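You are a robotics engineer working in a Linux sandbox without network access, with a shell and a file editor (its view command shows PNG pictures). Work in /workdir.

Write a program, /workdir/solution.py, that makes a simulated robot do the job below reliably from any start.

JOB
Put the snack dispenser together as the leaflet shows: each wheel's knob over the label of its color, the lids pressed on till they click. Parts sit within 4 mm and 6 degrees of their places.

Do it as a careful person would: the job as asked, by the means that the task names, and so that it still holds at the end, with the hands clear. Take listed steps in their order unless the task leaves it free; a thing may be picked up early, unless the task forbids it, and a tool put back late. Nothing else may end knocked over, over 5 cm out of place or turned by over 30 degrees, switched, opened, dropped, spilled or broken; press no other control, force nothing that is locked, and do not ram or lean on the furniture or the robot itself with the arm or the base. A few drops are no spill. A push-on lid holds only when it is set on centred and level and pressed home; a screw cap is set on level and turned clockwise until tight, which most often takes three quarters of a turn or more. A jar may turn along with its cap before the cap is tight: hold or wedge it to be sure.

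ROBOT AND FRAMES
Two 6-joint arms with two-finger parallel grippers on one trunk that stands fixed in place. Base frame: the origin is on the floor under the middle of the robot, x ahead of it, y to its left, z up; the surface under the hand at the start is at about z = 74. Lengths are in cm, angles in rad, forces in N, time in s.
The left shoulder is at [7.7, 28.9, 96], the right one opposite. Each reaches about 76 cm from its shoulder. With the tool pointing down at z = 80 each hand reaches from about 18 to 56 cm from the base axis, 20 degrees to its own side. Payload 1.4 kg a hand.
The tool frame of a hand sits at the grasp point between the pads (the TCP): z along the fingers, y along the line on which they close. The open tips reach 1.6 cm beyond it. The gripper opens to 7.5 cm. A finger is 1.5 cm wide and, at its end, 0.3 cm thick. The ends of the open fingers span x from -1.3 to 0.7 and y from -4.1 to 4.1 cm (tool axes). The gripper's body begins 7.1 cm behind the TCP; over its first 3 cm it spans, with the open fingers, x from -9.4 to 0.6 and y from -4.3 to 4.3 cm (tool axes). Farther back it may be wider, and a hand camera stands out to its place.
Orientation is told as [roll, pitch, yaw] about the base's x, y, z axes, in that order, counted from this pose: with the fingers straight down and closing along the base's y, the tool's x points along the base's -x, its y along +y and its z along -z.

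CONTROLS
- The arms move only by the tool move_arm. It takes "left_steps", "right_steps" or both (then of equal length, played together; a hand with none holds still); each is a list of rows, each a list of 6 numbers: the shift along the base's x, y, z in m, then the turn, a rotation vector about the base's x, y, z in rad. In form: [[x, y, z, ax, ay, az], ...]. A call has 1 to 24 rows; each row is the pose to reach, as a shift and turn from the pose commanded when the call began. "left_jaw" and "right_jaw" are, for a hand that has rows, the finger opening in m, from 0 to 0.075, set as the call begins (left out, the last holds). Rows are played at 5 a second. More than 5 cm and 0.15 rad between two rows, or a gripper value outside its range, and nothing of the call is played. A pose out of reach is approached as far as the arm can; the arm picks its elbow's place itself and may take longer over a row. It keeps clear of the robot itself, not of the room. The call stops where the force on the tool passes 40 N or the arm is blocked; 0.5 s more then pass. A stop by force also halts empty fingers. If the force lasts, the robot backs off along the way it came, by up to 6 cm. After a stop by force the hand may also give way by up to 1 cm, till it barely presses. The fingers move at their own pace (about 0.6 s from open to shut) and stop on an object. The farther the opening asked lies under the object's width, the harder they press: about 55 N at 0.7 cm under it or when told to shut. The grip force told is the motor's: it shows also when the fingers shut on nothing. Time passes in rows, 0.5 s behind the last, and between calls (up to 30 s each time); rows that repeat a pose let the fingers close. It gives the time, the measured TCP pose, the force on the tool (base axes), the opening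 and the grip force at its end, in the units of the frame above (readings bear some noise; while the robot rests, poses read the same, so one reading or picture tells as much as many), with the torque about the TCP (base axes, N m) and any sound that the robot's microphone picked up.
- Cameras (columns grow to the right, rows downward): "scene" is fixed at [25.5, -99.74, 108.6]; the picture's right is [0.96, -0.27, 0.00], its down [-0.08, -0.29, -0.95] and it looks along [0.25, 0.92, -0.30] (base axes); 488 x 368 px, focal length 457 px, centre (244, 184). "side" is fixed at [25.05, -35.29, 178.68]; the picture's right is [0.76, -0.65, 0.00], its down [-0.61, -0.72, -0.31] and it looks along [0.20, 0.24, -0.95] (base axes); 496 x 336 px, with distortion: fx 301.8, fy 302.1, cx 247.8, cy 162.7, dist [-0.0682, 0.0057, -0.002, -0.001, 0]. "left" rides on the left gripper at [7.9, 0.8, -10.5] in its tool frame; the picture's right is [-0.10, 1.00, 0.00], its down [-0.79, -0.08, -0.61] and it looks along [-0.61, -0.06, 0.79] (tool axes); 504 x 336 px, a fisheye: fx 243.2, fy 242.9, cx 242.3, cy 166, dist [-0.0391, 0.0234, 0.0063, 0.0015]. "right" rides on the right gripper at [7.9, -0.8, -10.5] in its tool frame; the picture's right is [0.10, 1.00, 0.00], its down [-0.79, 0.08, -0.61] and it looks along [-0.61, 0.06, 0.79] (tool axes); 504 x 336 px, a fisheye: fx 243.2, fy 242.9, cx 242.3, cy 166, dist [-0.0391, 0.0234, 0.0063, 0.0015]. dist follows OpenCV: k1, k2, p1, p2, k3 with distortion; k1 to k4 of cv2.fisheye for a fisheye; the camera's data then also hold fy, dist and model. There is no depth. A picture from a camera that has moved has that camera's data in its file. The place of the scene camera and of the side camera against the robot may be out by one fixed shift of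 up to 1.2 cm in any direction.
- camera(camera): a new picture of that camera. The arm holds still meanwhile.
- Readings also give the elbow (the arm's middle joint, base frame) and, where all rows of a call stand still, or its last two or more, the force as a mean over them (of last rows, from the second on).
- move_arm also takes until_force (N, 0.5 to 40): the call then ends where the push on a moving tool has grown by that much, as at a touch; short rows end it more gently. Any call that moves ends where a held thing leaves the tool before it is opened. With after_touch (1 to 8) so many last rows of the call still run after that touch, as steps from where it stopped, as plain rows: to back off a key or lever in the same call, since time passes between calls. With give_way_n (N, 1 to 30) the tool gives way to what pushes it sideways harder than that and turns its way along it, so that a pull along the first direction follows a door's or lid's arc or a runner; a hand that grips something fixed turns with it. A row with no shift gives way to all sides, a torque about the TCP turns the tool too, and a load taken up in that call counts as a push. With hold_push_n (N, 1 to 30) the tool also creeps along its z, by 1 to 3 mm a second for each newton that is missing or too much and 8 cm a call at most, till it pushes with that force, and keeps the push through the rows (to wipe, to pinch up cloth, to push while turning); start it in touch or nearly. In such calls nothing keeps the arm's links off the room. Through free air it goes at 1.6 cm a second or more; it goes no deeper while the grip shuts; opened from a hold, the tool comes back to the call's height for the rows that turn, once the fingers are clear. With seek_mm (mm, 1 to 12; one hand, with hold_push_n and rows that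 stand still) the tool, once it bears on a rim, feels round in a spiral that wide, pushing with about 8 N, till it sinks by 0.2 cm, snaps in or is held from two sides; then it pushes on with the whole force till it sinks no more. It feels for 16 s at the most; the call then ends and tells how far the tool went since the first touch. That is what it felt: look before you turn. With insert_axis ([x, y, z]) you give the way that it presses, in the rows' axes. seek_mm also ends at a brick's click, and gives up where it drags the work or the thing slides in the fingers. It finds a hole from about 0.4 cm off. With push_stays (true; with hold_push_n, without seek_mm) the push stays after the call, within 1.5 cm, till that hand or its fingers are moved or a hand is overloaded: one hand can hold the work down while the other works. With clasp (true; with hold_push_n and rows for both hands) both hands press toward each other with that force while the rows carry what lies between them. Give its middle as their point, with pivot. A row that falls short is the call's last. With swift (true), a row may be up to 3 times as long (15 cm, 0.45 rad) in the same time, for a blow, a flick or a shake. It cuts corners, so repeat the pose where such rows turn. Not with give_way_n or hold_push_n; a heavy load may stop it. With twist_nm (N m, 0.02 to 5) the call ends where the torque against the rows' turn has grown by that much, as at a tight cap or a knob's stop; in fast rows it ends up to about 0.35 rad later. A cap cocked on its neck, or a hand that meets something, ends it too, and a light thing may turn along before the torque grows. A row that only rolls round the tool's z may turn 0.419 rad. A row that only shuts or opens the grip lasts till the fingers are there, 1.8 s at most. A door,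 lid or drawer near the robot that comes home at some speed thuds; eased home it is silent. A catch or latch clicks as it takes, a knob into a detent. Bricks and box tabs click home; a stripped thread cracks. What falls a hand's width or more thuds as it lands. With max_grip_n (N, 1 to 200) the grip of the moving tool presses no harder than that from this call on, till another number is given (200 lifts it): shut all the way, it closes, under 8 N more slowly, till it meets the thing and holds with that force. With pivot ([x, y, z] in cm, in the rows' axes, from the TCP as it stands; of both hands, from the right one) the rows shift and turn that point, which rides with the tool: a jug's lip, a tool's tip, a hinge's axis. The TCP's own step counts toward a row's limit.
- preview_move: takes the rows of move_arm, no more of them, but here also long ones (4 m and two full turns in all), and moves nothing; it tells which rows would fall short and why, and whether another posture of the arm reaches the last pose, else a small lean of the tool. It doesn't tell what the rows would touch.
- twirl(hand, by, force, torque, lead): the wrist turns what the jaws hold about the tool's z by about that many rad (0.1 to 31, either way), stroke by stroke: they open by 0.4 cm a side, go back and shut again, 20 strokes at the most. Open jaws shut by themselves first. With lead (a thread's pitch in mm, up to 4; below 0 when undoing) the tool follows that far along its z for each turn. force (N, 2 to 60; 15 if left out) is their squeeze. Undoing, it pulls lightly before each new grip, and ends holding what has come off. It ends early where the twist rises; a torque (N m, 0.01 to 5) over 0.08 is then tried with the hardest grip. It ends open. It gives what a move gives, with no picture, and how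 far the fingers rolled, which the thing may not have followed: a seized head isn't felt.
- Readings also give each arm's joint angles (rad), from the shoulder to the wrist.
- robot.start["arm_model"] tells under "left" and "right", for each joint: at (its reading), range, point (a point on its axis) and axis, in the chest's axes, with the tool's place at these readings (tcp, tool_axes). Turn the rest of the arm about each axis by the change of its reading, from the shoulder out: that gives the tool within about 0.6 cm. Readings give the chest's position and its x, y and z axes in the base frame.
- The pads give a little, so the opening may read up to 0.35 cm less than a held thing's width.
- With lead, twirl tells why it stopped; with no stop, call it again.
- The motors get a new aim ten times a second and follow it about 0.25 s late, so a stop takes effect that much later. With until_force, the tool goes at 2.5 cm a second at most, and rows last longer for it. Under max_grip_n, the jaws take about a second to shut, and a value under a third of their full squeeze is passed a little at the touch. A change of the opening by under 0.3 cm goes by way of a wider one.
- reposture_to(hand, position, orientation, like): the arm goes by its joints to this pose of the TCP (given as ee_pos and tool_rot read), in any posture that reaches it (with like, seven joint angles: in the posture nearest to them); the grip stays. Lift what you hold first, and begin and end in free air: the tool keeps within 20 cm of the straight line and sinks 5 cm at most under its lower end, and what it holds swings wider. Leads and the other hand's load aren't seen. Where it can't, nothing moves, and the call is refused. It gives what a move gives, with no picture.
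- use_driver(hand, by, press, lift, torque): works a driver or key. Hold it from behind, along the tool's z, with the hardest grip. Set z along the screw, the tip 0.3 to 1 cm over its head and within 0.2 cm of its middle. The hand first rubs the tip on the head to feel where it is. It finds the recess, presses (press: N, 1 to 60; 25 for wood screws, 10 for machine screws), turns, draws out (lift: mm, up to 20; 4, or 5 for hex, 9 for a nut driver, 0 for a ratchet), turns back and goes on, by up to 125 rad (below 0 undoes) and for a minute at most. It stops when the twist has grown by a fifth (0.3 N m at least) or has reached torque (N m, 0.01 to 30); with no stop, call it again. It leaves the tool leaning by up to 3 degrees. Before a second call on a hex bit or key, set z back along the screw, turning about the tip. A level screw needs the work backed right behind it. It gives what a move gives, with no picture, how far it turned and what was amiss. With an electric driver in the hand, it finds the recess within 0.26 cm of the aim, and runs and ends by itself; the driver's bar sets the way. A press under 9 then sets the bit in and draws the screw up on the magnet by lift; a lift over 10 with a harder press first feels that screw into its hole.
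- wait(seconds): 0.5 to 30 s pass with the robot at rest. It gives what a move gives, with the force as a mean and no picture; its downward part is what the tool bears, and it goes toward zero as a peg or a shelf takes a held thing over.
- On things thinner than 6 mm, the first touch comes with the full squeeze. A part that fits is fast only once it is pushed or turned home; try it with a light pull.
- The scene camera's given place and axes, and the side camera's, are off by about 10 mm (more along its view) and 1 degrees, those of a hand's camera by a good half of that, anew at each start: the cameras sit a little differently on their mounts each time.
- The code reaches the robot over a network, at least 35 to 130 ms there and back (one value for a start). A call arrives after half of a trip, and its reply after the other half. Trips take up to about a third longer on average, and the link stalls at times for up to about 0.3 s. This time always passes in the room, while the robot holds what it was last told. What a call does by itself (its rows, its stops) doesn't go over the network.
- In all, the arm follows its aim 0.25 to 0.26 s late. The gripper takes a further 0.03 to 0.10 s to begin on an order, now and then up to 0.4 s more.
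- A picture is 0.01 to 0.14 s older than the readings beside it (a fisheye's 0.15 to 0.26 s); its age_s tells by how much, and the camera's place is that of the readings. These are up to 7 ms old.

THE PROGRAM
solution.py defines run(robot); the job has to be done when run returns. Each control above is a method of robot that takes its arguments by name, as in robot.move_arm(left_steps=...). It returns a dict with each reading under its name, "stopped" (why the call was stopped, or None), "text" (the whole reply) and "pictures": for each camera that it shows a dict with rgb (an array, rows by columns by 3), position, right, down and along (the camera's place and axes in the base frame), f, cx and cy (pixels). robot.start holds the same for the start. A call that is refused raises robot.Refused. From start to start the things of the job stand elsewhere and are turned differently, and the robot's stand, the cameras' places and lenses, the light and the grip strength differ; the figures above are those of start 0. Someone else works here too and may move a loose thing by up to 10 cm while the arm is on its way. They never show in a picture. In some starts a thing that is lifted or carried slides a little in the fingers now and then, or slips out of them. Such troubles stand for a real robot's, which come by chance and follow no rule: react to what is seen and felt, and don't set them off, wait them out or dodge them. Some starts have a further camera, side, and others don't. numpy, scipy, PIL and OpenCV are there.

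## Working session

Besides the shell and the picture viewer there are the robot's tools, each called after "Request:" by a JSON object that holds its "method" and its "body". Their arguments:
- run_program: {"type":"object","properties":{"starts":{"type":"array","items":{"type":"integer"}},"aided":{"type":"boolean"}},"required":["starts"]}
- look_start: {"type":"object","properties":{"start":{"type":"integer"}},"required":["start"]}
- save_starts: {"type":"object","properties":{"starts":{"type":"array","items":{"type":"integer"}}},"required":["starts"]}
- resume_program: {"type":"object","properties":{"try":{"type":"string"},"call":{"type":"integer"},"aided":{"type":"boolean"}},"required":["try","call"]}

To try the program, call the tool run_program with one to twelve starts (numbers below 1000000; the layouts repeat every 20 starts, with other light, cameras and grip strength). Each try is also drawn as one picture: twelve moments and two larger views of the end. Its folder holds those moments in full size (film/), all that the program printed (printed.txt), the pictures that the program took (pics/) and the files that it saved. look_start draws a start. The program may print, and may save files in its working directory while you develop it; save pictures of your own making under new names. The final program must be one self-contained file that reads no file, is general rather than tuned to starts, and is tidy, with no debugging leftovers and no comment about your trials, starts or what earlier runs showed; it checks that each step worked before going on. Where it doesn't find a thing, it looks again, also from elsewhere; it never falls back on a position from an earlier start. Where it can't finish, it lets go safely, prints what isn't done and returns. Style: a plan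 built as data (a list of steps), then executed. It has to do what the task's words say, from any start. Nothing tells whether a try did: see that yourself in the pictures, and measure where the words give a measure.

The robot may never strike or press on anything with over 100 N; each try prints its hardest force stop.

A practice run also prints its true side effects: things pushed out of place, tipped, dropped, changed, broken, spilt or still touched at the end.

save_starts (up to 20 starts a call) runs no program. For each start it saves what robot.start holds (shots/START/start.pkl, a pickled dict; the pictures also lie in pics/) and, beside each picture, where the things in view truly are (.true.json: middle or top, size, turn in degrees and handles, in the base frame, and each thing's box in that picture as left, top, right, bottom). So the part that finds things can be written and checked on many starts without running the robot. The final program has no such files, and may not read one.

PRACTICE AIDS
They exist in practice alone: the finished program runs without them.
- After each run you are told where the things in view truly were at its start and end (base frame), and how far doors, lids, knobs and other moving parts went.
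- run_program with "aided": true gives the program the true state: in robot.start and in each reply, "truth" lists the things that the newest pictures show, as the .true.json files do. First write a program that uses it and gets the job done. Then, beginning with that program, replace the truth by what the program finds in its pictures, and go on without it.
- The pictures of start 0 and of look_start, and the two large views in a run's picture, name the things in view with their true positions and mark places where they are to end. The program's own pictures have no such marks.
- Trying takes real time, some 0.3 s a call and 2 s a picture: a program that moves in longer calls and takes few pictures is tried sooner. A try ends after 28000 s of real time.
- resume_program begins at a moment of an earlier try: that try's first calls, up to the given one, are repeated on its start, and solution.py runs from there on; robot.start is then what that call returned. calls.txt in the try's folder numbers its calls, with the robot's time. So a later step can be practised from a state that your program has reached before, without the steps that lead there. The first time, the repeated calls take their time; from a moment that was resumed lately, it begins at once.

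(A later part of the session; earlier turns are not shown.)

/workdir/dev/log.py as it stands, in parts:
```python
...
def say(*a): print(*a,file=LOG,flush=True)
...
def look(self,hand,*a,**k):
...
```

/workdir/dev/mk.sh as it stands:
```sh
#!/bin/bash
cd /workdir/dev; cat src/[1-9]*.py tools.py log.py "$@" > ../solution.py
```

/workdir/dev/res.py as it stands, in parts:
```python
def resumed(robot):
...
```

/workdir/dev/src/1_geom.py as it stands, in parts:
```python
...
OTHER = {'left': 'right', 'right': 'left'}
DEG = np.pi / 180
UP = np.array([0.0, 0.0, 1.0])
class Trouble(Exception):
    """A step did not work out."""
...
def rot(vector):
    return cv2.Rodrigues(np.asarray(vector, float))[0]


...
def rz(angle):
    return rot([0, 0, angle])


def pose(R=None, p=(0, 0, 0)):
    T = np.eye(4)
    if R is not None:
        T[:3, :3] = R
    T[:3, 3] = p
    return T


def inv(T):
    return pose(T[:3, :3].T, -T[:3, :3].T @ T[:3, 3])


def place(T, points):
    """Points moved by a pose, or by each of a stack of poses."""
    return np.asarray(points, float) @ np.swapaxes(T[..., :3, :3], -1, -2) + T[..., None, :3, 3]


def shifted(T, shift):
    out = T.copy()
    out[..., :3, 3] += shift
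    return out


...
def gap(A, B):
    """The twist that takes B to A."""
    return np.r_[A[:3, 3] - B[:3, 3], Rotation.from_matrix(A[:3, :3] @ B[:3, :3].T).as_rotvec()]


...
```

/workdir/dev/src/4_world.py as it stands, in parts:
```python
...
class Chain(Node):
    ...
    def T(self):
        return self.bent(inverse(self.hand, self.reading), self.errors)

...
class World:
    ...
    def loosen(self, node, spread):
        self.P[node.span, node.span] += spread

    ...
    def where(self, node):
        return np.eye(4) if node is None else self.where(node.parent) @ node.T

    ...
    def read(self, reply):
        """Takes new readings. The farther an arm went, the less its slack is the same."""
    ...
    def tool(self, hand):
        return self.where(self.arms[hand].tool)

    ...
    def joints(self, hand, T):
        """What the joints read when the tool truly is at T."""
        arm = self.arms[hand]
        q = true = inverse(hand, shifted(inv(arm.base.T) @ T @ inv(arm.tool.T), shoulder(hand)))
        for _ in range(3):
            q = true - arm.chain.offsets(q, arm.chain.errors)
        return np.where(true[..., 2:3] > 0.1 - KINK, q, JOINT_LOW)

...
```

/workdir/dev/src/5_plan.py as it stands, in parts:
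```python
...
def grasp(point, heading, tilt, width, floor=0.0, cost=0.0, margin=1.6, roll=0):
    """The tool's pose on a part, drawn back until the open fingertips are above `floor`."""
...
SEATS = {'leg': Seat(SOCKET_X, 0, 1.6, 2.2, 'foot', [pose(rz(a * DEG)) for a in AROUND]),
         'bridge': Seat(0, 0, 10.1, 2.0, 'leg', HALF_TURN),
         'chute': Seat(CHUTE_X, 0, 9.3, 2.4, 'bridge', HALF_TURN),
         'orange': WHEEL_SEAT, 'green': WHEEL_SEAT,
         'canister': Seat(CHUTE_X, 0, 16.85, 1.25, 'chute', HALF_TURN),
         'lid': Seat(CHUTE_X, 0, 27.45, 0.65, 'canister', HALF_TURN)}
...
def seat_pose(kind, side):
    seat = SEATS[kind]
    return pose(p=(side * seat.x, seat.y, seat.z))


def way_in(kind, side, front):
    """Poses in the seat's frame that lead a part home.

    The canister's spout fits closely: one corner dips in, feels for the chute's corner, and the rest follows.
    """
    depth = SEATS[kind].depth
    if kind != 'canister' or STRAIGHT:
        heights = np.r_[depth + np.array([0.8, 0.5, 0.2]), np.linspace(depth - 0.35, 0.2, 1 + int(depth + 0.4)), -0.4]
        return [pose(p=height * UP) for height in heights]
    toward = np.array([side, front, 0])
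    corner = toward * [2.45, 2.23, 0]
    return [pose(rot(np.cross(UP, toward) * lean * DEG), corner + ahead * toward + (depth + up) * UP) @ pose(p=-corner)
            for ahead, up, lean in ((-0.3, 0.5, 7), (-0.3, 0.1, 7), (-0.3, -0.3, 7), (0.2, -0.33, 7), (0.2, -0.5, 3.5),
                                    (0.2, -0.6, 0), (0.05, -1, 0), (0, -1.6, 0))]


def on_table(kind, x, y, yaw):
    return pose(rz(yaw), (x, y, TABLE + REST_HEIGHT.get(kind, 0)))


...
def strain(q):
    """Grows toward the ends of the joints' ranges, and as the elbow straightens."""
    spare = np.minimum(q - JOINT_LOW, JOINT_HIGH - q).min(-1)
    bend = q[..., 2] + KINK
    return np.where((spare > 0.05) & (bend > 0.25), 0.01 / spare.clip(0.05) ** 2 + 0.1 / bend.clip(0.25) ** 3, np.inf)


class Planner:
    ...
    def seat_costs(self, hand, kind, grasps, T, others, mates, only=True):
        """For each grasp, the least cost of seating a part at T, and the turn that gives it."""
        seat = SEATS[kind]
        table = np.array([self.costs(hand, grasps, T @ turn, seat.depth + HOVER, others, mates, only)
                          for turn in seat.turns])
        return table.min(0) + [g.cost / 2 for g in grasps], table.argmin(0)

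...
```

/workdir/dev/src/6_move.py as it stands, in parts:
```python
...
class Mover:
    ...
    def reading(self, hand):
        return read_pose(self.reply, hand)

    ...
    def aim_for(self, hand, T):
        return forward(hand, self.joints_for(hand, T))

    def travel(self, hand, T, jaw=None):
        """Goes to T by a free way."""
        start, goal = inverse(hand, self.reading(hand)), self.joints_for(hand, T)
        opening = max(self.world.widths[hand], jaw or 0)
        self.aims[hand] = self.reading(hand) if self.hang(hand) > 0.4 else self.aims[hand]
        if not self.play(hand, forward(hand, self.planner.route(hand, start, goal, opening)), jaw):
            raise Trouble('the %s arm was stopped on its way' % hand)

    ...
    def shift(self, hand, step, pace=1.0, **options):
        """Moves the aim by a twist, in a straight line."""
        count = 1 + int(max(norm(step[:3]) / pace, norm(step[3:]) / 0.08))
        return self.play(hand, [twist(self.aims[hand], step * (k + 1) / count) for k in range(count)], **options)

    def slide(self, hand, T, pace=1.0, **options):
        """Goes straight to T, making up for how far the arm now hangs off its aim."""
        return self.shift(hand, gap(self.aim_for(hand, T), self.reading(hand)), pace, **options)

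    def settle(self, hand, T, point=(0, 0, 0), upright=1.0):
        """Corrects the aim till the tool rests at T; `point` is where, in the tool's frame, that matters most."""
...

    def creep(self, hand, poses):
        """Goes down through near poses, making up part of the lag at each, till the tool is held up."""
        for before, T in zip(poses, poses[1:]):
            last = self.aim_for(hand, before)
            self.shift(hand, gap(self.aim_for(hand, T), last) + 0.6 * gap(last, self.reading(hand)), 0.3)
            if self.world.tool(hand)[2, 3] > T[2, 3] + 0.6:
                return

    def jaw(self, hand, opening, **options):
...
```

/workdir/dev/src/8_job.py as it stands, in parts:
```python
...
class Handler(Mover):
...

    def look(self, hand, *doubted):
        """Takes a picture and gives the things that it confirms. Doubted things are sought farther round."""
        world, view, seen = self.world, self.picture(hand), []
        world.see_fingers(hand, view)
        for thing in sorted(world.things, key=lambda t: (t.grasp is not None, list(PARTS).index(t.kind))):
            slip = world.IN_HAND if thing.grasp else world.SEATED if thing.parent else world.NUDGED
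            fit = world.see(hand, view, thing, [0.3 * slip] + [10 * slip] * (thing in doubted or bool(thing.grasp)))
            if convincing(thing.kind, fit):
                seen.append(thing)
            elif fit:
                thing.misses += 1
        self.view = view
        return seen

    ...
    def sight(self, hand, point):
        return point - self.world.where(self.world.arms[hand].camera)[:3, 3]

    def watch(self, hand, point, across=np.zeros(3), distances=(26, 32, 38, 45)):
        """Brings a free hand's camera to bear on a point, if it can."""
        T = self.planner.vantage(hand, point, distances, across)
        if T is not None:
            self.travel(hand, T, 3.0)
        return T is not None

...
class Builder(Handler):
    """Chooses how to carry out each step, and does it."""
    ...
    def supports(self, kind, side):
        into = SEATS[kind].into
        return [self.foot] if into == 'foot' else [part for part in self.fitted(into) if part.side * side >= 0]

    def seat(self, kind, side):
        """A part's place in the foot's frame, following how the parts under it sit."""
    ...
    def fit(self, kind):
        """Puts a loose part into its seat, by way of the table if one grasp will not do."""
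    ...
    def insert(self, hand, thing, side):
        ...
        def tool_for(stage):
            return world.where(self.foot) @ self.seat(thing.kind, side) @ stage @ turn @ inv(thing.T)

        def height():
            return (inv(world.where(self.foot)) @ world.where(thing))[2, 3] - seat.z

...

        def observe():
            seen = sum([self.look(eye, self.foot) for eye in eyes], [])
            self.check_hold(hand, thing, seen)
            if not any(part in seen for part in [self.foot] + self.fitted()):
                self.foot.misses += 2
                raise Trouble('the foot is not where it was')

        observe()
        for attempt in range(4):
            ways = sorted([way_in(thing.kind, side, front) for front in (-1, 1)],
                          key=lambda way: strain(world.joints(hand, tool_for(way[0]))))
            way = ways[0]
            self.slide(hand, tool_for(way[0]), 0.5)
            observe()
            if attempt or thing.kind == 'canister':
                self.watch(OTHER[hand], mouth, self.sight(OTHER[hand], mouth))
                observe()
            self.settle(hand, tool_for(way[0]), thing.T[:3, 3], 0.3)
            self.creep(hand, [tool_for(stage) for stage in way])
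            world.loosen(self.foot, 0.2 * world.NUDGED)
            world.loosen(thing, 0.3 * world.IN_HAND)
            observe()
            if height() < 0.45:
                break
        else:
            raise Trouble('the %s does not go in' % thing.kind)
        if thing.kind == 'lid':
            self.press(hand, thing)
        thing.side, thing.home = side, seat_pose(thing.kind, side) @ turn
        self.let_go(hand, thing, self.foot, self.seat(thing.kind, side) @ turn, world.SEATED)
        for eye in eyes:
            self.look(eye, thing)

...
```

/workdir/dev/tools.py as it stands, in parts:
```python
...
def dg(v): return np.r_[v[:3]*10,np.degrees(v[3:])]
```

```bash
cd /workdir/dev && for f in lib.py tools.py log.py res.py x2.py x4.py x5.py t4.py fake.py t6.py all.sh lg.sh sh.py; do echo "#### $f"; cat $f; done; ls ../runs ../shots
```

```text
#### lib.py
import pickle,glob,time,sys,os
exec(''.join(open(f).read() for f in sorted(glob.glob('/workdir/dev/src/[1-9]*.py'))))
exec(open('/workdir/dev/tools.py').read())
#### tools.py
import pickle,time,os
np.set_printoptions(precision=2,suppress=True,linewidth=170)
NAMES={'dispenser foot':'foot','bridge board':'bridge','steel leg':'leg','chute':'chute','orange paddle wheel':'orange','green paddle wheel':'green','clear canister':'canister','canister lid':'lid','packing block':'block'}
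def true_world(things):
    W=[]
    for t in things:
        if t['name'] not in NAMES: continue
        n=NAMES[t['name']]; z={'leg':74.4,'green':75.88,'orange':75.58}.get(n,74.)
        W.append([n,pose(rz(np.radians(t['yaw'])),(t['centre'][0],t['centre'][1],z))])
    return W
def draw(view,world,z=2,only=None):
    o=cv2.resize((255*(view.rgb[:,:,::-1].clip(0,255)/255.)**.7).astype(np.uint8),None,fx=z,fy=z,interpolation=cv2.INTER_CUBIC)
    for t in world.things:
        if only and t not in only: continue
        m=view.edges(t.shape,world.where(t),world.hiders(t))
        if not len(m.points): continue
        pos,w=view.peaks(m,3); _,q=match(pos,w,np.zeros(len(pos)),.8)
        for p,k in zip(m.pixels,q): cv2.circle(o,tuple(int(x) for x in ((p+.5)*z-.5)*16),12,(0,255,0) if k>.5 else (0,0,255),-1,cv2.LINE_AA,4)
    return np.ascontiguousarray(o[::-1,::-1])
def tile(ims,n):
    ims=ims+[np.zeros_like(ims[0])]*(-len(ims)%n)
    return np.vstack([np.hstack(ims[i:i+n]) for i in range(0,len(ims),n)])
def dg(v): return np.r_[v[:3]*10,np.degrees(v[3:])]
#### log.py
import re
LOG=open('log.txt','w'); NPIC=[0]
def say(*a): print(*a,file=LOG,flush=True)
_play=Mover.play
def play(self,hand,aims,jaw=None,**o):
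    a0=self.reading(hand); ok=_play(self,hand,aims,jaw,**dict(o)); r=self.reply
    extra=[l[:230] for l in r['text'].split('\n') if not re.match(r'(left|right|chest|time)[ _]',l) and l.strip()]
    extra=[re.sub(r': the force on the tool changed.*',' FORCE',l) for l in extra]
    if not ok: extra=[str(r['stopped'])[:300]]+extra
    if not ok and not o: say('STOP',r['text'],inverse(hand,np.array(aims)).round(2),np.array(aims)[:,:3,3].round(1))
    rel=''; t=self.world.held(hand)
    if t and CUR and t.kind in SEATS:
        R=inv(self.world.where(self.foot))@self.world.where(t); S=self.seat(t.kind,CUR[0]); e=min([gap(R,S@u) for u in SEATS[t.kind].turns],key=lambda e:norm(e[3:]))
        if norm(e[:3])<9: rel=f' rel{dg(e).round(1)}'
    if len(aims)>1 or o or not ok or extra or norm(gap(a0,self.reading(hand))[:3])>.03:
        say(f"   t{r['time_s']:.0f} {hand[0]} n{len(aims)} {'' if jaw is None else 'jaw%.1f'%jaw} {list(o.values()) or ''} at{self.world.tool(hand)[:3,3]} off{dg(gap(self.reading(hand),aims[-1]))[:3].round(1)}{'' if norm(gap(self.reading(hand),aims[-1])[3:])<.03 else ' R%.0f'%(norm(gap(self.reading(hand),aims[-1])[3:])/DEG)} F{np.array(r[hand+'_contact_force']).round(0)} w{r[hand+'_width']}"+rel, extra or '')
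    return ok
Mover.play=play
_see=World.see; SEEN=[]
def see(self,hand,view,t,slips):
    T0=t.T.copy(); f=_see(self,hand,view,t,slips); d=dg(gap(t.T,T0))
    if f: SEEN.append(f'{t.kind[:3]}{f.support:.2f}/{f.count:.0f}'[:3]+f'{f.support*100:.0f}/{f.count:.0f}'+('' if convincing(t.kind,f) else '!')+(str(d.round(1)) if norm(d)>1.2 else ''))
    return f
World.see=see
_look=Handler.look
def look(self,hand,*a,**k):
    SEEN.clear(); out=_look(self,hand,*a,**k); W=self.world; v=self.view; v.T=W.where(W.arms[hand].camera); NPIC[0]+=1
    import inspect; tag=inspect.stack()[1].function.strip('<>')
    cv2.imwrite(f'v{NPIC[0]:03d}_{hand[0]}_{tag}.jpg',draw(v,W,2),[1,85]); say(f'  LOOK {NPIC[0]} {hand[0]} {tag}',' '.join(SEEN))
    for h in SIDE:
        t=W.held(h)
        if t and CUR and t.kind in SEATS:
            R=inv(W.where(self.foot))@W.where(t); S=self.seat(t.kind,CUR[0]); e=min([gap(R,S@u) for u in SEATS[t.kind].turns],key=lambda e:norm(e[3:])); T,A=W.between(t,self.foot)
            if norm(e[:3])<9:
                err=''; sup=self.supports(t.kind,CUR[0])[0]; a,b=terr(W,t),terr(W,sup)
                if a is not None and b is not None: err=f'est-true {(W.where(self.foot)[:3,:3].T@(a-b)*10).round(1)}'
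                say('    REL',hand[0],f'{np.degrees(np.arctan2(*self.sight(hand,W.where(t)[:3,3])[1::-1])):.0f}',dg(e).round(1),err)
    return out
Handler.look=look; CUR=[]
def wrapm(cls,name,fmt):
    f=getattr(cls,name)
    def g(self,*a,**k):
        say(name.upper(),fmt(self,*a,**k),f'[{time.time()-T00:.0f}s]'); return f(self,*a,**k)
    setattr(cls,name,g)
T00=time.time()
def gd(g): return f'z{g.T[:3,2]} p{g.T[:3,3]} w{g.width}'
wrapm(Handler,'grip',lambda s,h,t,g:f'{t.kind} {h} at{s.world.where(t)[:2,3]} {gd(g)}')
wrapm(Handler,'set_down',lambda s,h,t,T:f'{t.kind} {h} {T[:2,3]} {yaw_of(T)/DEG:.0f}')
wrapm(Builder,'insert',lambda s,h,t,side:(CUR.clear(),CUR.append(side)) and f'{t.kind} {h} {side}')

MID={'foot':1.9,'bridge':.8,'leg':5.25,'chute':4.4,'canister':5.6,'lid':1.35,'block':1.3}; TRUTH=[]
def terr(W,t):
    c=place(W.where(t),[(0,.065*(t.kind not in MID),MID.get(t.kind,0))])[0]; d=[c-u['centre'] for u in TRUTH if NAMES.get(u['name'])==t.kind]
    d=[e for e in d if norm(e)<3]
    return min(d,key=norm) if d else None
def picture(self,hand):
    self.play(hand,[self.aims[hand]]); r=self.robot.camera(camera=hand); TRUTH[:]=r.get('truth',[]); return View(r['pictures'][hand])
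Mover.picture=picture
#### res.py
def resumed(robot):
    st=dict(robot.start); st['pictures']={}; tr={}
    for c in ('scene','side','left','right'):
        try: r=robot.camera(camera=c)
        except robot.Refused: continue
        st['pictures'].update(r['pictures'])
        for t in r['truth']: tr[t['name'],tuple(np.round(t['centre']))]=t
    robot.start=st; s=Builder(robot); W=s.world
    H={'foot':1.9,'bridge':.8,'leg':5.25,'chute':4.4,'canister':5.6,'lid':1.35,'block':1.3}
    tr=[t for t in tr.values() if t['name'] in NAMES]; tr.sort(key=lambda t:t['name']!='dispenser foot')
    for t in tr:
        n=NAMES[t['name']]; z=t['centre'][2]-H.get(n,0); T=pose(rz(t['yaw']*DEG),t['centre'][:2]+[z])
        th=W.add(Thing(n,T),variances((.1,.1,.01),(.1,.1,.7))); W.things.append(th)
        if n in SEATS and z>74+REST_HEIGHT.get(n,0)+1:
            R=inv(s.foot.T)@T; th.side=0 if n=='bridge' else int(np.sign(R[0,3])); S=seat_pose(n,th.side)
            th.home=min([S@u for u in SEATS[n].turns],key=lambda U:norm(gap(U,R)[3:])); W.reset(th,s.foot,th.home.copy(),W.SEATED)
    for h in SIDE: s.look(h)
    for h in SIDE:
        s.park(h); s.look(h)
    for h in SIDE:
        if s.watch(h,s.foot.T[:3,3]+[0,0,10]): s.look(h)
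        s.park(h); s.look(h)
    return s
#### x2.py
def setup(s):
    W=s.world
    for n,T in true_world(s.robot.start['truth']):
        W.things.append(W.add(Thing(n,T),variances((.1,.1,.01),(.1,.1,.7))))
    for h in SIDE: s.look(h)
    for h in SIDE:
        k=SIDE[h]
        for p,az,t,ro in (((37,15,102),-.5,17,0),((47,30,100),-.1,20,-.5)):
            s.travel(h,tool_pose((p[0],p[1]*k,p[2]),az*k,t*DEG,ro*k),3.); s.look(h)
        s.park(h)
def run(robot):
    s=Builder(robot); setup(s)
    try:
        s.place_foot(); s.gather(); [s.fit(k) for k in ORDER for _ in range(PARTS[k])]
    except Trouble as e: say('TROUBLE',e); print(e)
    for h in SIDE: s.park(h)
#### x4.py
def run(robot):
    s=resumed(robot)
    try: [s.fit(k) for k in ORDER for _ in range(len(s.sides(k)))]
    except Trouble as e: say('TROUBLE',e); print(e)
    for h in SIDE: s.park(h)
STRAIGHT=True
#### x5.py
STRAIGHT=True
def insert(self,hand,thing,side):
    W=self.world; seat=SEATS[thing.kind]; CUR[:]=[side]
    cost,turn=self.seat_costs(hand,thing,side,W.where(self.foot),[thing.grasp._replace(T=inv(thing.T))]); turn=seat.turns[turn[0]]
    tf=lambda x,y,z: W.where(self.foot)@self.seat(thing.kind,side)@pose(p=(x,y,z))@turn@inv(thing.T)
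    rel=lambda: dg(gap(inv(W.where(self.foot))@W.where(thing),self.seat(thing.kind,side)@turn))
    self.travel(hand,tf(0,0,3)); o=OTHER[hand]; mouth=place(W.where(self.foot)@seat_pose(thing.kind,side),[seat.depth*UP])[0]
    self.watch(o,mouth,self.sight(hand,mouth))
    for k in range(2):
        self.look(hand); self.look(o); self.slide(hand,tf(0,0,1.7),.5)
    rng=np.random.default_rng(0); out=[]; errs=[]; sup=self.supports(thing.kind,side)[0]
    def way(front,W_):
        toward=np.array([side,front,0]); corner=toward*[2.45,2.23,0]
        return [pose(rot(np.cross(UP,toward)*lean*DEG),corner+ahead*toward+(1.25+up)*UP)@pose(p=-corner) for ahead,up,lean in W_]
    WAY=((-.3,.5,9),(-.3,0,9),(-.3,-.55,9),(.3,-.6,9),(.3,-.75,6),(.3,-.85,3),(.3,-.95,0),(.1,-1.3,0),(0,-1.65,0))
    for k in range(22):
        x,y,w=rng.uniform(-.2,.2)+.07,rng.uniform(-.2,.2),rng.uniform(-1.5,1.5); B=pose(rz(w*DEG),(x,y,0)); zs=[]
        tg=lambda S: W.where(self.foot)@self.seat(thing.kind,side)@B@S@turn@inv(thing.T)
        if k<16:
            ws=sorted([way(f,WAY) for f in (-1,1)],key=lambda w:max(strain(W.joints(hand,tg(S))) for S in w)); P=[tg(S) for S in ws[0]]
            self.slide(hand,P[0],.5); self.settle(hand,P[0],thing.T[:3,3],.3)
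            for a,b in zip(P,P[1:]):
                self.creep(hand,[a,b]); zs.append((place(W.tool(hand),[thing.T[:3,3]])-place(b,[thing.T[:3,3]]))[0,2]*10)
                if zs[-1]>6: break
        else:
            self.slide(hand,tg(pose(p=2*UP)),.5); self.creep(hand,[tg(pose(p=h*UP)) for h in (2,1.5,1.0)]); t0=self.reply['time_s']
            self.play(hand,[self.aims[hand]]*2,hold_push_n=10,seek_mm=8,insert_axis=[0,0,-1]); zs=[self.reply['time_s']-t0]
        print(np.round([x*10-.7,y*10,w],1),np.round(zs,1),rel().round(1),self.reply['stopped'] and self.reply['stopped'][:90] or '')
        self.slide(hand,shifted(W.tool(hand),(2.1-rel()[2]/10)*UP),.4)
        if k%6==5: self.look(hand); self.look(o)
    np.save('peck.npy',out); raise Trouble('done')
Builder.insert=insert
def run(robot):
    s=resumed(robot)
    try: s.fit('canister')
    except Trouble as e: print(e)
#### t4.py
exec(open('/workdir/dev/lib.py').read())
ims=[]
for s in map(int,sys.argv[1:]):
    L=pickle.load(open(f'/workdir/runs/006_start{s}/log.pkl','rb'))
    st=dict(L[0]['start'],pictures=L[0]['pics']); W=World(st); TW=true_world(L[0]['truth'])
    for n,T in TW: t=W.add(Thing(n,T),variances((.1,.1,.01),(.1,.1,.7))); W.things.append(t)
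    seq=[(h,st['pictures'][h],st) for h in SIDE]+[(l['cam'],l['pic'],l['r']) for l in L[1:]]
    for h,pic,r in seq:
        t0=time.time(); W.read(r); v=View(pic); W.see_fingers(h,v); out=[]
        for t in sorted(W.things,key=lambda t:['foot','bridge','block','lid','canister','chute','green','orange','leg'].index(t.kind)):
            f=W.see(h,v,t,[W.NUDGED*.2])
            if f: out.append(f'{t.kind[:3]} {f.support:.2f}/{f.count:.0f}'+('' if convincing(t.kind,f) else '!'))
        print(s,h[0],f'{time.time()-t0:.1f}',' '.join(out)); v.T=W.where(W.arms[h].camera); ims.append(draw(v,W,1))
    print(np.array([dg(gap(t.T,T))[[0,1,5]] for t,(n,T) in zip(W.things,TW)]).T)
cv2.imwrite('/workdir/v/a.png',tile(ims[:12],3))
#### fake.py
exec(open('/workdir/dev/lib.py').read())
import json
def truth_of(s):
    out={}
    for f in glob.glob(f'/workdir/shots/{s}/pics/*.true.json'):
        d=json.load(open(f)); d=d if isinstance(d,list) else d['things']
        for t in d: out[(t['name'],tuple(t['centre']))]=t
    return list(out.values())
class Fake:
    def __init__(s,k):
        s.start=pickle.load(open(f'/workdir/shots/{k}/start.pkl','rb')); s.r=dict(s.start); s.T={h:read_pose(s.r,h) for h in SIDE}; s.rows=0; s.b=None
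    def move_arm(s,**a):
        r=dict(s.r,stopped=None,text='')
        for h in SIDE:
            if h+'_steps' in a:
                st=np.array(a[h+'_steps']); s.rows+=len(st)+3
                d=np.diff(np.vstack([np.zeros(6),st]),axis=0); assert norm(d[:,:3]).max()<.05
                Rs=Rotation.from_rotvec(np.vstack([np.zeros(3),st[:,3:]])); assert (Rs[1:]*Rs[:-1].inv()).magnitude().max()<.15
                s.T[h]=T=twist(s.T[h],st[-1]*[100,100,100,1,1,1]); r[h+'_ee_pos']=T[:3,3]; r[h+'_tool_rot']=Rotation.from_matrix(T[:3,:3]@DOWN).as_euler('xyz')
                if h+'_jaw' in a: r[h+'_width']=a[h+'_jaw']*100 or s.w
        s.r=r; return r
class Dry(Builder):
    def look(s,hand,*a,**k): return list(s.world.things)
    def press(s,*a): pass
    def grip(s,h,t,g):
        s.robot.w=g.width; s.note.append(f"{t.kind[:3]}{h[0].upper()}{np.degrees(np.arccos(-(s.world.where(t)@g.T)[2,2])):.0f}{'p' if g.width<1 else 'x' if g.cost>3 else ''}"); super().grip(h,t,g)
    def set_down(s,h,t,T): s.note[-1]+='>T'; super().set_down(h,t,T)
    def rest(s,h,t):
        super().rest(h,t)
        if t.kind=='foot': s.note[-1]+=f'>({t.T[0,3]:.0f},{t.T[1,3]:.0f},{yaw_of(t.T)/DEG:.0f})'
    def watch(s,*a,**k):
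        ok=super().watch(*a,**k)
        if not ok: s.note[-1]+='(nowatch)'
        return ok
def dry(k):
    t0=time.time(); R=Fake(k); s=Dry(R); W=s.world; s.note=[]
    for n,T in true_world(truth_of(k)): W.things.append(W.add(Thing(n,T),variances((.1,.1,.01),(.1,.1,.7))))
    try:
        for h in SIDE: s.park(h)
        s.place_foot(); s.note.append(f'[{time.time()-t0:.0f}s]'); s.gather(); s.note.append('|'); [s.fit(k) for k in ORDER for _ in range(PARTS[k])]
    except Trouble as e: s.note.append('TROUBLE '+str(e))
    print(k,f'{time.time()-t0:.0f}s sim{R.rows/5:.0f}',' '.join(s.note),flush=True); return s
if __name__=='__main__':
    for k in sys.argv[1:]: dry(int(k))
#### t6.py
__name__='x'; exec(open('/workdir/dev/fake.py').read())
import traceback
_r=Planner.route
def route(self,hand,a,b,o):
    try: return _r(self,hand,a,b,o)
    except Trouble:
        cl=self.room(hand,o); e=np.array([a,b]); print([f.name for f in traceback.extract_stack()[-5:-1]],hand,'held',self.world.held(hand) and self.world.held(hand).kind,'ends',cl(e),self.world.tool_at(hand,e)[:,:3,3].round(0).tolist(),e.round(1).tolist()); raise
Planner.route=route
for k in sys.argv[1:]: dry(int(k))
#### all.sh
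#!/bin/bash
cd /workdir; export OMP_NUM_THREADS=1 OPENBLAS_NUM_THREADS=1; (timeout 560 python3 dev/t6.py 0 1 2 3 4 5 6 7 8 9 > /tmp/f0.txt 2>&1 &  timeout 560 python3 dev/t6.py 10 11 12 13 14 15 16 17 18 19 > /tmp/f1.txt 2>&1; wait); cat /tmp/f0.txt /tmp/f1.txt | cut -c1-300
#### lg.sh
#!/bin/bash
# lg.sh run from-pattern lines
awk "/$2/{p=1} p" /workdir/runs/$1*/log.txt | awk '/^INSERT/{p=1} /^GRIP/{p=0;print} p' | grep -v "LOOK" | sed -E 's/ at\[[^]]*\]//; s/ +/ /g; s/\[ /[/g' | cut -c1-170 | head -${3:-100}
#### sh.py
import sys,glob,cv2,numpy as np
run=glob.glob(f'/workdir/runs/{sys.argv[1]}*')[0]; ims=[]
for k in sys.argv[2:]:
    f=glob.glob(f'{run}/v{int(k):03d}_*')[0]; im=cv2.imread(f); im=im[60:,140:-140] if len(sys.argv)>3 else im
    if len(sys.argv)>6: im=cv2.resize(im,None,fx=.66,fy=.66,interpolation=cv2.INTER_AREA)
    cv2.putText(im,f.split('/')[-1][:-4],(5,18),0,.6,(255,255,0),2); ims.append(im)
n=1 if len(ims)==1 else 2 if len(ims)<=4 else 3
ims+=[np.zeros_like(ims[0])]*(-len(ims)%n)
cv2.imwrite('/workdir/v/a.png',np.vstack([np.hstack(ims[i:i+n]) for i in range(0,len(ims),n)]))
../runs:
002_start5
003_start3
004_start10
004_start5
005_start5
006_start0
006_start1
006_start11
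006_start12
006_start14
006_start15
006_start16
006_start18
006_start2
006_start4
006_start6
006_start8
007_start5
008_start5
009_start2
009_start5
010_start5
011_start2
012_start5
013_start5
014_start3
015_start3
016_start3
017_start3
018_start3
019_start3

../shots:
0
1
10
11
12
13
14
15
16
17
18
19
2
3
4
5
6
7
8
9
```

View /workdir/start0/pics/000_scene.png

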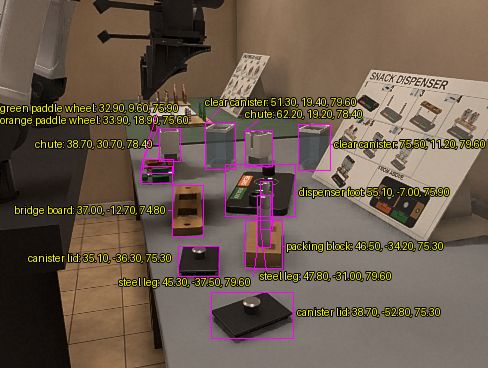

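```bash
cd /workdir && ls runs/019_start3 | head -30; ls runs/014_start3 | grep -v '^v' ; python3 - <<'E'
import pickle
L=pickle.load(open('/workdir/runs/006_start0/log.pkl','rb'))
print(len(L), L[0].keys(), L[1].keys())
for t in L[0]['truth']: print(t)
E
```

```text
calls.txt
film
film.png
log.txt
peck.npy
pics
printed.txt
solution.py
v001_l_resumed.jpg
v002_r_resumed.jpg
v003_l_resumed.jpg
v004_r_resumed.jpg
v005_l_resumed.jpg
v006_l_resumed.jpg
v007_r_resumed.jpg
v008_r_resumed.jpg
v009_l_grip.jpg
v010_l_grip.jpg
v011_l_grip.jpg
v012_l_lift.jpg
v013_l_insert.jpg
v014_r_insert.jpg
v015_l_insert.jpg
v016_r_insert.jpg
v017_l_insert.jpg
v018_r_insert.jpg
v019_l_insert.jpg
v020_r_insert.jpg
v021_l_insert.jpg
v022_r_insert.jpg
calls.txt
film
film.png
log.txt
pics
printed.txt
solution.py
11 dict_keys(['tag', 'truth', 'start', 'pics']) dict_keys(['tag', 'cam', 'pic', 'r', 'truth', 'cmd'])
{'name': 'dispenser foot', 'centre': [55.1, -7.0, 75.9], 'size': [26.0, 13.0, 3.8], 'yaw': -115.0, 'tilt': 0, 'foot_top_z': [74.0, 77.8]}
{'name': 'bridge board', 'centre': [37.0, -12.7, 74.8], 'size': [25.0, 5.6, 1.6], 'yaw': -99.0, 'tilt': 0, 'foot_top_z': [74.0, 75.6]}
{'name': 'steel leg', 'centre': [47.8, -31.0, 79.6], 'size': [2.0, 2.0, 10.5], 'yaw': -111.0, 'tilt': 0, 'foot_top_z': [74.4, 84.9]}
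{'name': 'chute', 'centre': [62.2, 19.2, 78.4], 'size': [5.6, 5.2, 8.8], 'yaw': -62.0, 'tilt': 0, 'foot_top_z': [74.0, 82.8]}
{'name': 'orange paddle wheel', 'centre': [33.9, 18.9, 75.6], 'size': [3.2, 7.5, 3.2], 'yaw': 101.0, 'tilt': 0, 'foot_top_z': [74.0, 77.2]}
{'name': 'clear canister', 'centre': [75.5, 11.2, 79.6], 'size': [8.4, 5.8, 11.2], 'yaw': 46.0, 'tilt': 0, 'foot_top_z': [74.0, 85.2]}
{'name': 'steel leg', 'centre': [45.3, -37.5, 79.6], 'size': [2.0, 2.0, 10.5], 'yaw': -111.0, 'tilt': 0, 'foot_top_z': [74.4, 84.9]}
{'name': 'chute', 'centre': [38.7, 30.7, 78.4], 'size': [5.6, 5.2, 8.8], 'yaw': 86.0, 'tilt': 0, 'foot_top_z': [74.0, 82.8]}
{'name': 'green paddle wheel', 'centre': [32.9, 9.6, 75.9], 'size': [4.2, 7.5, 3.8], 'yaw': -92.0, 'tilt': 0, 'foot_top_z': [74.0, 77.8]}
{'name': 'clear canister', 'centre': [51.3, 19.4, 79.6], 'size': [8.4, 5.8, 11.2], 'yaw': 60.0, 'tilt': 0, 'foot_top_z': [74.0, 85.2]}
{'name': 'canister lid', 'centre': [35.1, -36.3, 75.3], 'size': [8.6, 6.0, 2.7], 'yaw': 77.0, 'tilt': 0, 'foot_top_z': [74.0, 76.7]}
{'name': 'canister lid', 'centre': [38.7, -52.8, 75.3], 'size': [8.6, 6.0, 2.7], 'yaw': -164.0, 'tilt': 0, 'foot_top_z': [74.0, 76.7]}
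{'name': 'packing block', 'centre': [46.5, -34.2, 75.3], 'size': [13.0, 5.6, 2.6], 'yaw': -111.0, 'tilt': 0, 'foot_top_z': [74.0, 76.6]}
```

```bash
cd /workdir/dev && cat > x5.py <<'E'
STRAIGHT=True
def insert(self,hand,thing,side):
    W=self.world; seat=SEATS[thing.kind]; CUR[:]=[side]
    cost,turn=self.seat_costs(hand,thing,side,W.where(self.foot),[thing.grasp._replace(T=inv(thing.T))]); turn=seat.turns[turn[0]]
    tf=lambda x,y,z: W.where(self.foot)@self.seat(thing.kind,side)@pose(p=(x,y,z))@turn@inv(thing.T)
    rel=lambda: dg(gap(inv(W.where(self.foot))@W.where(thing),self.seat(thing.kind,side)@turn))
    self.travel(hand,tf(0,0,3)); o=OTHER[hand]; mouth=place(W.where(self.foot)@seat_pose(thing.kind,side),[seat.depth*UP])[0]
    self.watch(o,mouth,self.sight(hand,mouth))
    for k in range(2):
        self.look(hand); self.look(o); self.slide(hand,tf(0,0,1.7),.5)
    rng=np.random.default_rng(0); out=[]; errs=[]; sup=self.supports(thing.kind,side)[0]
    def way(front,W_):
        toward=np.array([side,front,0]); corner=toward*[2.45,2.23,0]
        return [pose(rz(yaw*DEG)@rot(np.cross(UP,toward)*lean*DEG),corner+ahead*toward+(1.25+up)*UP)@pose(p=-corner) for ahead,up,lean,yaw in W_]
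    HEAD=((-.3,.5,9,0),(-.3,0,9,0),(-.3,-.55,9,0),(.3,-.6,9,0))
    WAYS=[HEAD+((.3,-.75,6,0),(.3,-.85,3,0),(.3,-.9,0,0),(.25,-.9,0,3),(.25,-.9,0,-3),(.2,-1.,0,0),(.1,-1.3,0,0),(0,-1.65,0,0)),
          HEAD+((.3,-.7,7,3),(.3,-.78,5,-3),(.3,-.85,3,3),(.3,-.9,1.5,-3),(.2,-1.,0,0),(.1,-1.3,0,0),(0,-1.65,0,0))]
    for k in range(20):
        if k%2==0: x,y,w=rng.uniform(-.2,.2)+.07,rng.uniform(-.2,.2),rng.uniform(.8,2)*(-1)**(k//2)-.6
        B=pose(rz(w*DEG),(x,y,0)); zs=[]
        tg=lambda S: W.where(self.foot)@self.seat(thing.kind,side)@B@S@turn@inv(thing.T)
        ws=sorted([way(f,WAYS[k%2]) for f in (-1,1)],key=lambda w:max(strain(W.joints(hand,tg(S))) for S in w)); P=[tg(S) for S in ws[0]]
        self.slide(hand,P[0],.5); self.settle(hand,P[0],thing.T[:3,3],.3)
        for a,b in zip(P,P[1:]):
            self.creep(hand,[a,b]); zs.append((place(W.tool(hand),[thing.T[:3,3]])-place(b,[thing.T[:3,3]]))[0,2]*10)
            if zs[-1]>6.5: break
        print('AB'[k%2],np.round([x*10-.7,y*10,w+.6],1),np.round(zs).astype(int),rel().round(1),self.reply['stopped'] and self.reply['stopped'][:90] or '')
        self.slide(hand,shifted(W.tool(hand),(2.1-rel()[2]/10)*UP),.4)
        if k%6==5: self.look(hand); self.look(o)
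    raise Trouble('done')
Builder.insert=insert
def run(robot):
    s=resumed(robot)
    try: s.fit('canister')
    except Trouble as e: print(e)
E
./mk.sh res.py x5.py
```

```text
(no output)
```

Request:
{"method": "resume_program", "body": {"try": "014_start3", "call": 390, "aided": true}}

```text
start 3: the program ran to its end; ended at 849 s after 358 calls; force stops 0; side effects: sd can0 is still touched; picture: runs/020_start3/film.png
truly, at the start (base frame, cm): dispenser foot middle [53.8, 3.4, 75.9], turned -98.0 degrees; bridge board middle [28.4, -9.5, 74.8], turned -110.0 degrees; steel leg middle [47.9, -19.1, 79.6], turned -62.0 degrees; chute middle [43.1, 36.6, 78.4], turned 174.0 degrees; orange paddle wheel middle [39.5, 45.2, 75.6], turned 132.0 degrees; clear canister middle [51.0, 26.4, 79.6], turned 1.0 degrees; steel leg middle [51.2, -25.3, 79.6], turned -62.0 degrees; chute middle [23.7, 33.5, 78.4], turned 22.0 degrees; green paddle wheel middle [35.2, 19.0, 75.9], turned 176.0 degrees; clear canister middle [61.8, 39.5, 79.6], turned -18.0 degrees; canister lid middle [37.8, -40.8, 75.3], turned 74.0 degrees; canister lid middle [31.8, -29.0, 75.3], turned 176.0 degrees; packing block middle [49.5, -22.2, 75.3], turned -62.0 degrees; leaflet middle [75.9, -4.9, 87.3], turned -86.0 degrees
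truly, at the end (base frame, cm): dispenser foot middle [43.5, 1.5, 75.9], turned -78.0 degrees; bridge board middle [43.5, 1.4, 84.9], turned -78.0 degrees; steel leg middle [41.3, 12.0, 80.8], turned -17.0 degrees; chute middle [44.5, -3.2, 87.7], turned 101.0 degrees; orange paddle wheel middle [41.4, 5.9, 88.5], turned -78.0 degrees; clear canister middle [44.6, -3.2, 98.3], turned -79.0 degrees; steel leg middle [45.7, -9.1, 80.8], turned -46.0 degrees; chute middle [42.5, 6.0, 87.7], turned 102.0 degrees; green paddle wheel middle [43.4, -3.4, 88.5], turned -79.0 degrees; clear canister middle [61.8, 39.5, 79.6], turned -18.0 degrees; canister lid middle [37.8, -40.8, 75.3], turned 74.0 degrees; canister lid middle [31.8, -29.0, 75.3], turned 176.0 degrees; packing block middle [49.4, -22.2, 75.3], turned -62.0 degrees; leaflet middle [75.9, -4.9, 87.3], turned -86.0 degrees
A [ 0.5 -0.9  0.8] [-2 -1  2 -2 -1  0  0  3 -1  1  3] [ 2.7 -1.4 -0.6  0.1 -0.5  0.1] 
B [ 0.5 -0.9  0.8] [-3  0  1 -1  2 -2  2 -1  1  4] [ 3.2 -1.7 -0.3  0.  -0.6  0.2] 
A [-1.9  1.3 -1.9] [-1 -1  0  0  3  6  3  2  3  0  3] [ 1.5 -2.3 -1.4 -0.6 -0.5 -2.5] 
B [-1.9  1.3 -1.9] [-1 -1 -1  1  2 -3  1 -2  1  4] [ 1.6 -0.  -0.1 -0.2 -0.8 -2.6] 
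A [0.4 0.9 1.5] [-2 -1  2  0  2  4  3 -2 -2  0  3] [ 2.8 -1.5 -0.9 -0.6 -0.3  0.7] 
B [0.4 0.9 1.5] [ 1 -2 -1  0  1  3 -1 -2  1  4] [ 3.2 -1.2 -0.3 -0.2 -0.7  0.9] 
A [ 1.7  1.3 -0.8] [-1  0  3 -2  0 -1  0  2 -1  1  4] [ 5.1 -0.2  0.1 -0.1 -0.6 -1.6] 
B [ 1.7  1.3 -0.8] [-3 -1  2 -2  2 -3  2 -2  1  4] [ 4.6  0.  -0.1 -0.3 -0.6 -1.5] 
A [ 1.4 -1.9  1.7] [ 0 -2  1  1  2  5  5  4  5  7] [11.9 -2.1  6.   0.4 -1.8  0.3] 
B [ 1.4 -1.9  1.7] [-2  1  2  0  0 -2  2 -1  1  4] [ 5.7 -1.9 -0.1  0.2 -1.   1.1] 
A [-1.3  1.5 -1.4] [-2  0  0  1  3  6  5  4  5  7] [ 6.8  1.1  6.2  0.6 -1.6 -2.6] 
B [-1.3  1.5 -1.4] [-2  1  0 -2  2 -1  2 -1  1  4] [ 2.9  0.2 -0.3 -0.3 -0.8 -2.3] 
A [-0.8 -0.3  0.8] [-3 -1  1 -2 -1  0  0  2 -1  2  5] [ 2.2 -1.7  0.7  0.2 -0.8  0.3] 
B [-0.8 -0.3  0.8] [-2 -1 -1 -1  2 -2  2 -1  2  5] [ 2.2 -1.5  0.7  0.1 -0.8  0.1] 
A [-1.5  0.7 -1.6] [-3  0 -1  1  4  0 -2  0 -1  2  4] [ 0.7 -0.4 -0.  -0.1 -0.6 -2.4] 
B [-1.5  0.7 -1.6] [-3 -1  1 -2  2  1  2 -2  1  4] [ 2.2 -1.4 -0.  -0.1 -0.9 -2.4] 
A [ 0.5 -0.5  2. ] [-3  1 -1  0  3  4  3 -3 -2  1  4] [ 2.9 -2.7  0.1 -0.3 -0.5  1.4] 
B [ 0.5 -0.5  2. ] [-3 -1  1  0  2 -2  1 -1  1  5] [ 2.9 -1.1  0.7 -0.2 -0.6  1.3] 
A [ 1.9  0.7 -1.6] [-1 -2  0 -2 -1 -1  0  3 -1  1  4] [ 4.6 -0.6 -0.3 -0.  -0.9 -2.4] 
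B [ 1.9  0.7 -1.6] [-4  1  0 -1  2 -3  2 -1  1  4] [ 4.7 -1.1  0.4 -0.1 -0.8 -2.4] 
done
```

```bash
cd /workdir/dev && python3 - <<'E'
import re
p='src/5_plan.py'; s=open(p).read()
a=s.index("def way_in("); b=s.index("def on_table(")
s=s[:a]+'''CORNER_FIRST = [(-0.3, 0.5, 9, 0), (-0.3, 0, 9, 0), (-0.3, -0.55, 9, 0), (0.3, -0.6, 9, 0), (0.3, -0.7, 7, 3),
                (0.3, -0.78, 5, -3), (0.3, -0.85, 3, 3), (0.3, -0.9, 1.5, -3), (0.2, -1, 0, 0), (0.1, -1.3, 0, 0),
                (0, -1.65, 0, 0)]


def way_in(kind, side, front):
    """Poses in the seat's frame that lead a part home.

    The canister's spout fits closely: one corner dips in and feels for the chute's corner, then it rocks upright.
    """
    depth = SEATS[kind].depth
    if kind != 'canister':
        heights = np.r_[depth + np.array([0.8, 0.5, 0.2]), np.linspace(depth - 0.35, 0.2, 1 + int(depth + 0.4)), -0.4]
        return [pose(p=height * UP) for height in heights]
    toward = np.array([side, front, 0])
    corner = toward * [2.45, 2.23, 0]
    return [pose(rz(yaw * DEG) @ rot(np.cross(UP, toward) * lean * DEG), corner + ahead * toward + (depth + up) * UP)
            @ pose(p=-corner) for ahead, up, lean, yaw in CORNER_FIRST]


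'''+s[b:]
open(p,'w').write(s)

p='src/6_move.py'; s=open(p).read()
s=s.replace('''    def creep(self, hand, poses):
        """Goes down through near poses, making up part of the lag at each, till the tool is held up."""
        for before, T in zip(poses, poses[1:]):
            last = self.aim_for(hand, before)
            self.shift(hand, gap(self.aim_for(hand, T), last) + 0.6 * gap(last, self.reading(hand)), 0.3)
            if self.world.tool(hand)[2, 3] > T[2, 3] + 0.6:
                return
''','''    def creep(self, hand, poses, point):
        """Goes down through near poses, making up part of the lag at each, till the point is held up."""
        for before, T in zip(poses, poses[1:]):
            last = self.aim_for(hand, before)
            self.shift(hand, gap(self.aim_for(hand, T), last) + 0.6 * gap(last, self.reading(hand)), 0.3)
            if (place(self.world.tool(hand), [point]) - place(T, [point]))[0, 2] > 0.65:
                return
''')
open(p,'w').write(s)

p='src/8_job.py'; s=open(p).read()
s=s.replace('''    def look(self, hand, *doubted):''','''    def look(self, hand, *doubted, among=None):''')
s=s.replace("for thing in sorted(world.things, key=","for thing in sorted(among or world.things, key=")
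a=s.index("        observe()\n        for attempt in range(4):"); b=s.index("        if thing.kind == 'lid':\n            self.press")
s=s[:a]+'''        observe()
        for attempt in range(4):
            way = min([way_in(thing.kind, side, front) for front in (-1, 1)],
                      key=lambda way: strain(world.joints(hand, np.array([tool_for(stage) for stage in way]))).max())
            self.slide(hand, tool_for(way[0]), 0.5)
            if attempt:
                world.loosen(self.foot, 0.2 * world.NUDGED)
                self.watch(OTHER[hand], mouth, self.sight(OTHER[hand], mouth))
            observe()
            self.settle(hand, tool_for(way[0]), thing.T[:3, 3], 0.3)
            self.creep(hand, [tool_for(stage) for stage in way], thing.T[:3, 3])
            world.loosen(thing, 0.3 * world.IN_HAND)
            self.look(hand, among=[thing])
            if height() < 0.4:
                break
        else:
            raise Trouble('the %s does not go in' % thing.kind)
'''+s[b:]
open(p,'w').write(s)
E
sed -i '/^STRAIGHT=True/d' x4.py; cat >> x4.py <<'E'
def press(self,hand,thing):
    for _ in range(8):
        self.shift(hand,np.array([0,0,-.4,0,0,0]),.2,until_force=30); say('PRESS',self.reply['text'][-300:] if 'lick' in self.reply['text'] else '')
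        if 'click' in self.reply['text']: break
    self.look(OTHER[hand],among=[thing])
Builder.press=press
E
./mk.sh res.py x4.py
```

```text
(no output)
```

Request:
{"method": "resume_program", "body": {"try": "014_start3", "call": 390, "aided": true}}

```text
start 3: the program crashed; ended at 733 s after 233 calls; force stops 0; side effects: sd can1 is still touched; picture: runs/021_start3/film.png
truly, at the start (base frame, cm): dispenser foot middle [53.8, 3.4, 75.9], turned -98.0 degrees; bridge board middle [28.4, -9.5, 74.8], turned -110.0 degrees; steel leg middle [47.9, -19.1, 79.6], turned -62.0 degrees; chute middle [43.1, 36.6, 78.4], turned 174.0 degrees; orange paddle wheel middle [39.5, 45.2, 75.6], turned 132.0 degrees; clear canister middle [51.0, 26.4, 79.6], turned 1.0 degrees; steel leg middle [51.2, -25.3, 79.6], turned -62.0 degrees; chute middle [23.7, 33.5, 78.4], turned 22.0 degrees; green paddle wheel middle [35.2, 19.0, 75.9], turned 176.0 degrees; clear canister middle [61.8, 39.5, 79.6], turned -18.0 degrees; canister lid middle [37.8, -40.8, 75.3], turned 74.0 degrees; canister lid middle [31.8, -29.0, 75.3], turned 176.0 degrees; packing block middle [49.5, -22.2, 75.3], turned -62.0 degrees; leaflet middle [75.9, -4.9, 87.3], turned -86.0 degrees
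truly, at the end (base frame, cm): dispenser foot middle [43.5, 1.5, 75.9], turned -78.0 degrees; bridge board middle [43.5, 1.5, 84.9], turned -78.0 degrees; steel leg middle [41.2, 12.1, 80.8], turned -17.0 degrees; chute middle [44.4, -3.1, 87.7], turned 102.0 degrees; orange paddle wheel middle [41.8, 6.0, 88.5], turned -78.0 degrees; clear canister middle [44.3, -3.1, 96.5], turned -78.0 degrees; steel leg middle [45.7, -9.1, 80.8], turned -49.0 degrees; chute middle [42.5, 6.1, 87.7], turned 102.0 degrees; green paddle wheel middle [43.4, -3.2, 88.5], turned -78.0 degrees; clear canister middle [53.1, 4.2, 103.9], turned -74.0 degrees; canister lid middle [42.3, 5.8, 93.4], turned 101.0 degrees; canister lid middle [44.3, -3.1, 102.8], turned 102.0 degrees; packing block middle [49.4, -22.2, 75.3], turned -62.0 degrees; leaflet middle [75.9, -4.9, 87.3], turned -86.0 degrees
Traceback (most recent call last):
  File "solution.py", line 1679, in run
    for h in SIDE: s.park(h)
                   ~~~~~~^^^
  File "solution.py", line 1207, in park
    self.travel(hand, T, None if self.world.held(hand) else 3.0)
    ~~~~~~~~~~~^^^^^^^^^^^^^^^^^^^^^^^^^^^^^^^^^^^^^^^^^^^^^^^^^
  File "solution.py", line 1130, in travel
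    if not self.play(hand, forward(hand, self.planner.route(hand, start, goal, opening)), jaw):
           ~~~~~~~~~^^^^^^^^^^^^^^^^^^^^^^^^^^^^^^^^^^^^^^^^^^^^^^^^^^^^^^^^^^^^^^^^^^^^^^^^^^
  File "solution.py", line 1599, in play
    a0=self.reading(hand); ok=_play(self,hand,aims,jaw,**dict(o)); r=self.reply
                              ~~~~~^^^^^^^^^^^^^^^^^^^^^^^^^^^^^^
  File "solution.py", line 1108, in play
    self.reply = self.robot.move_arm(**options)
                 ~~~~~~~~~~~~~~~~~~~^^^^^^^^^^^
Refused: row 1 steps farther than a row can; nothing moved
```

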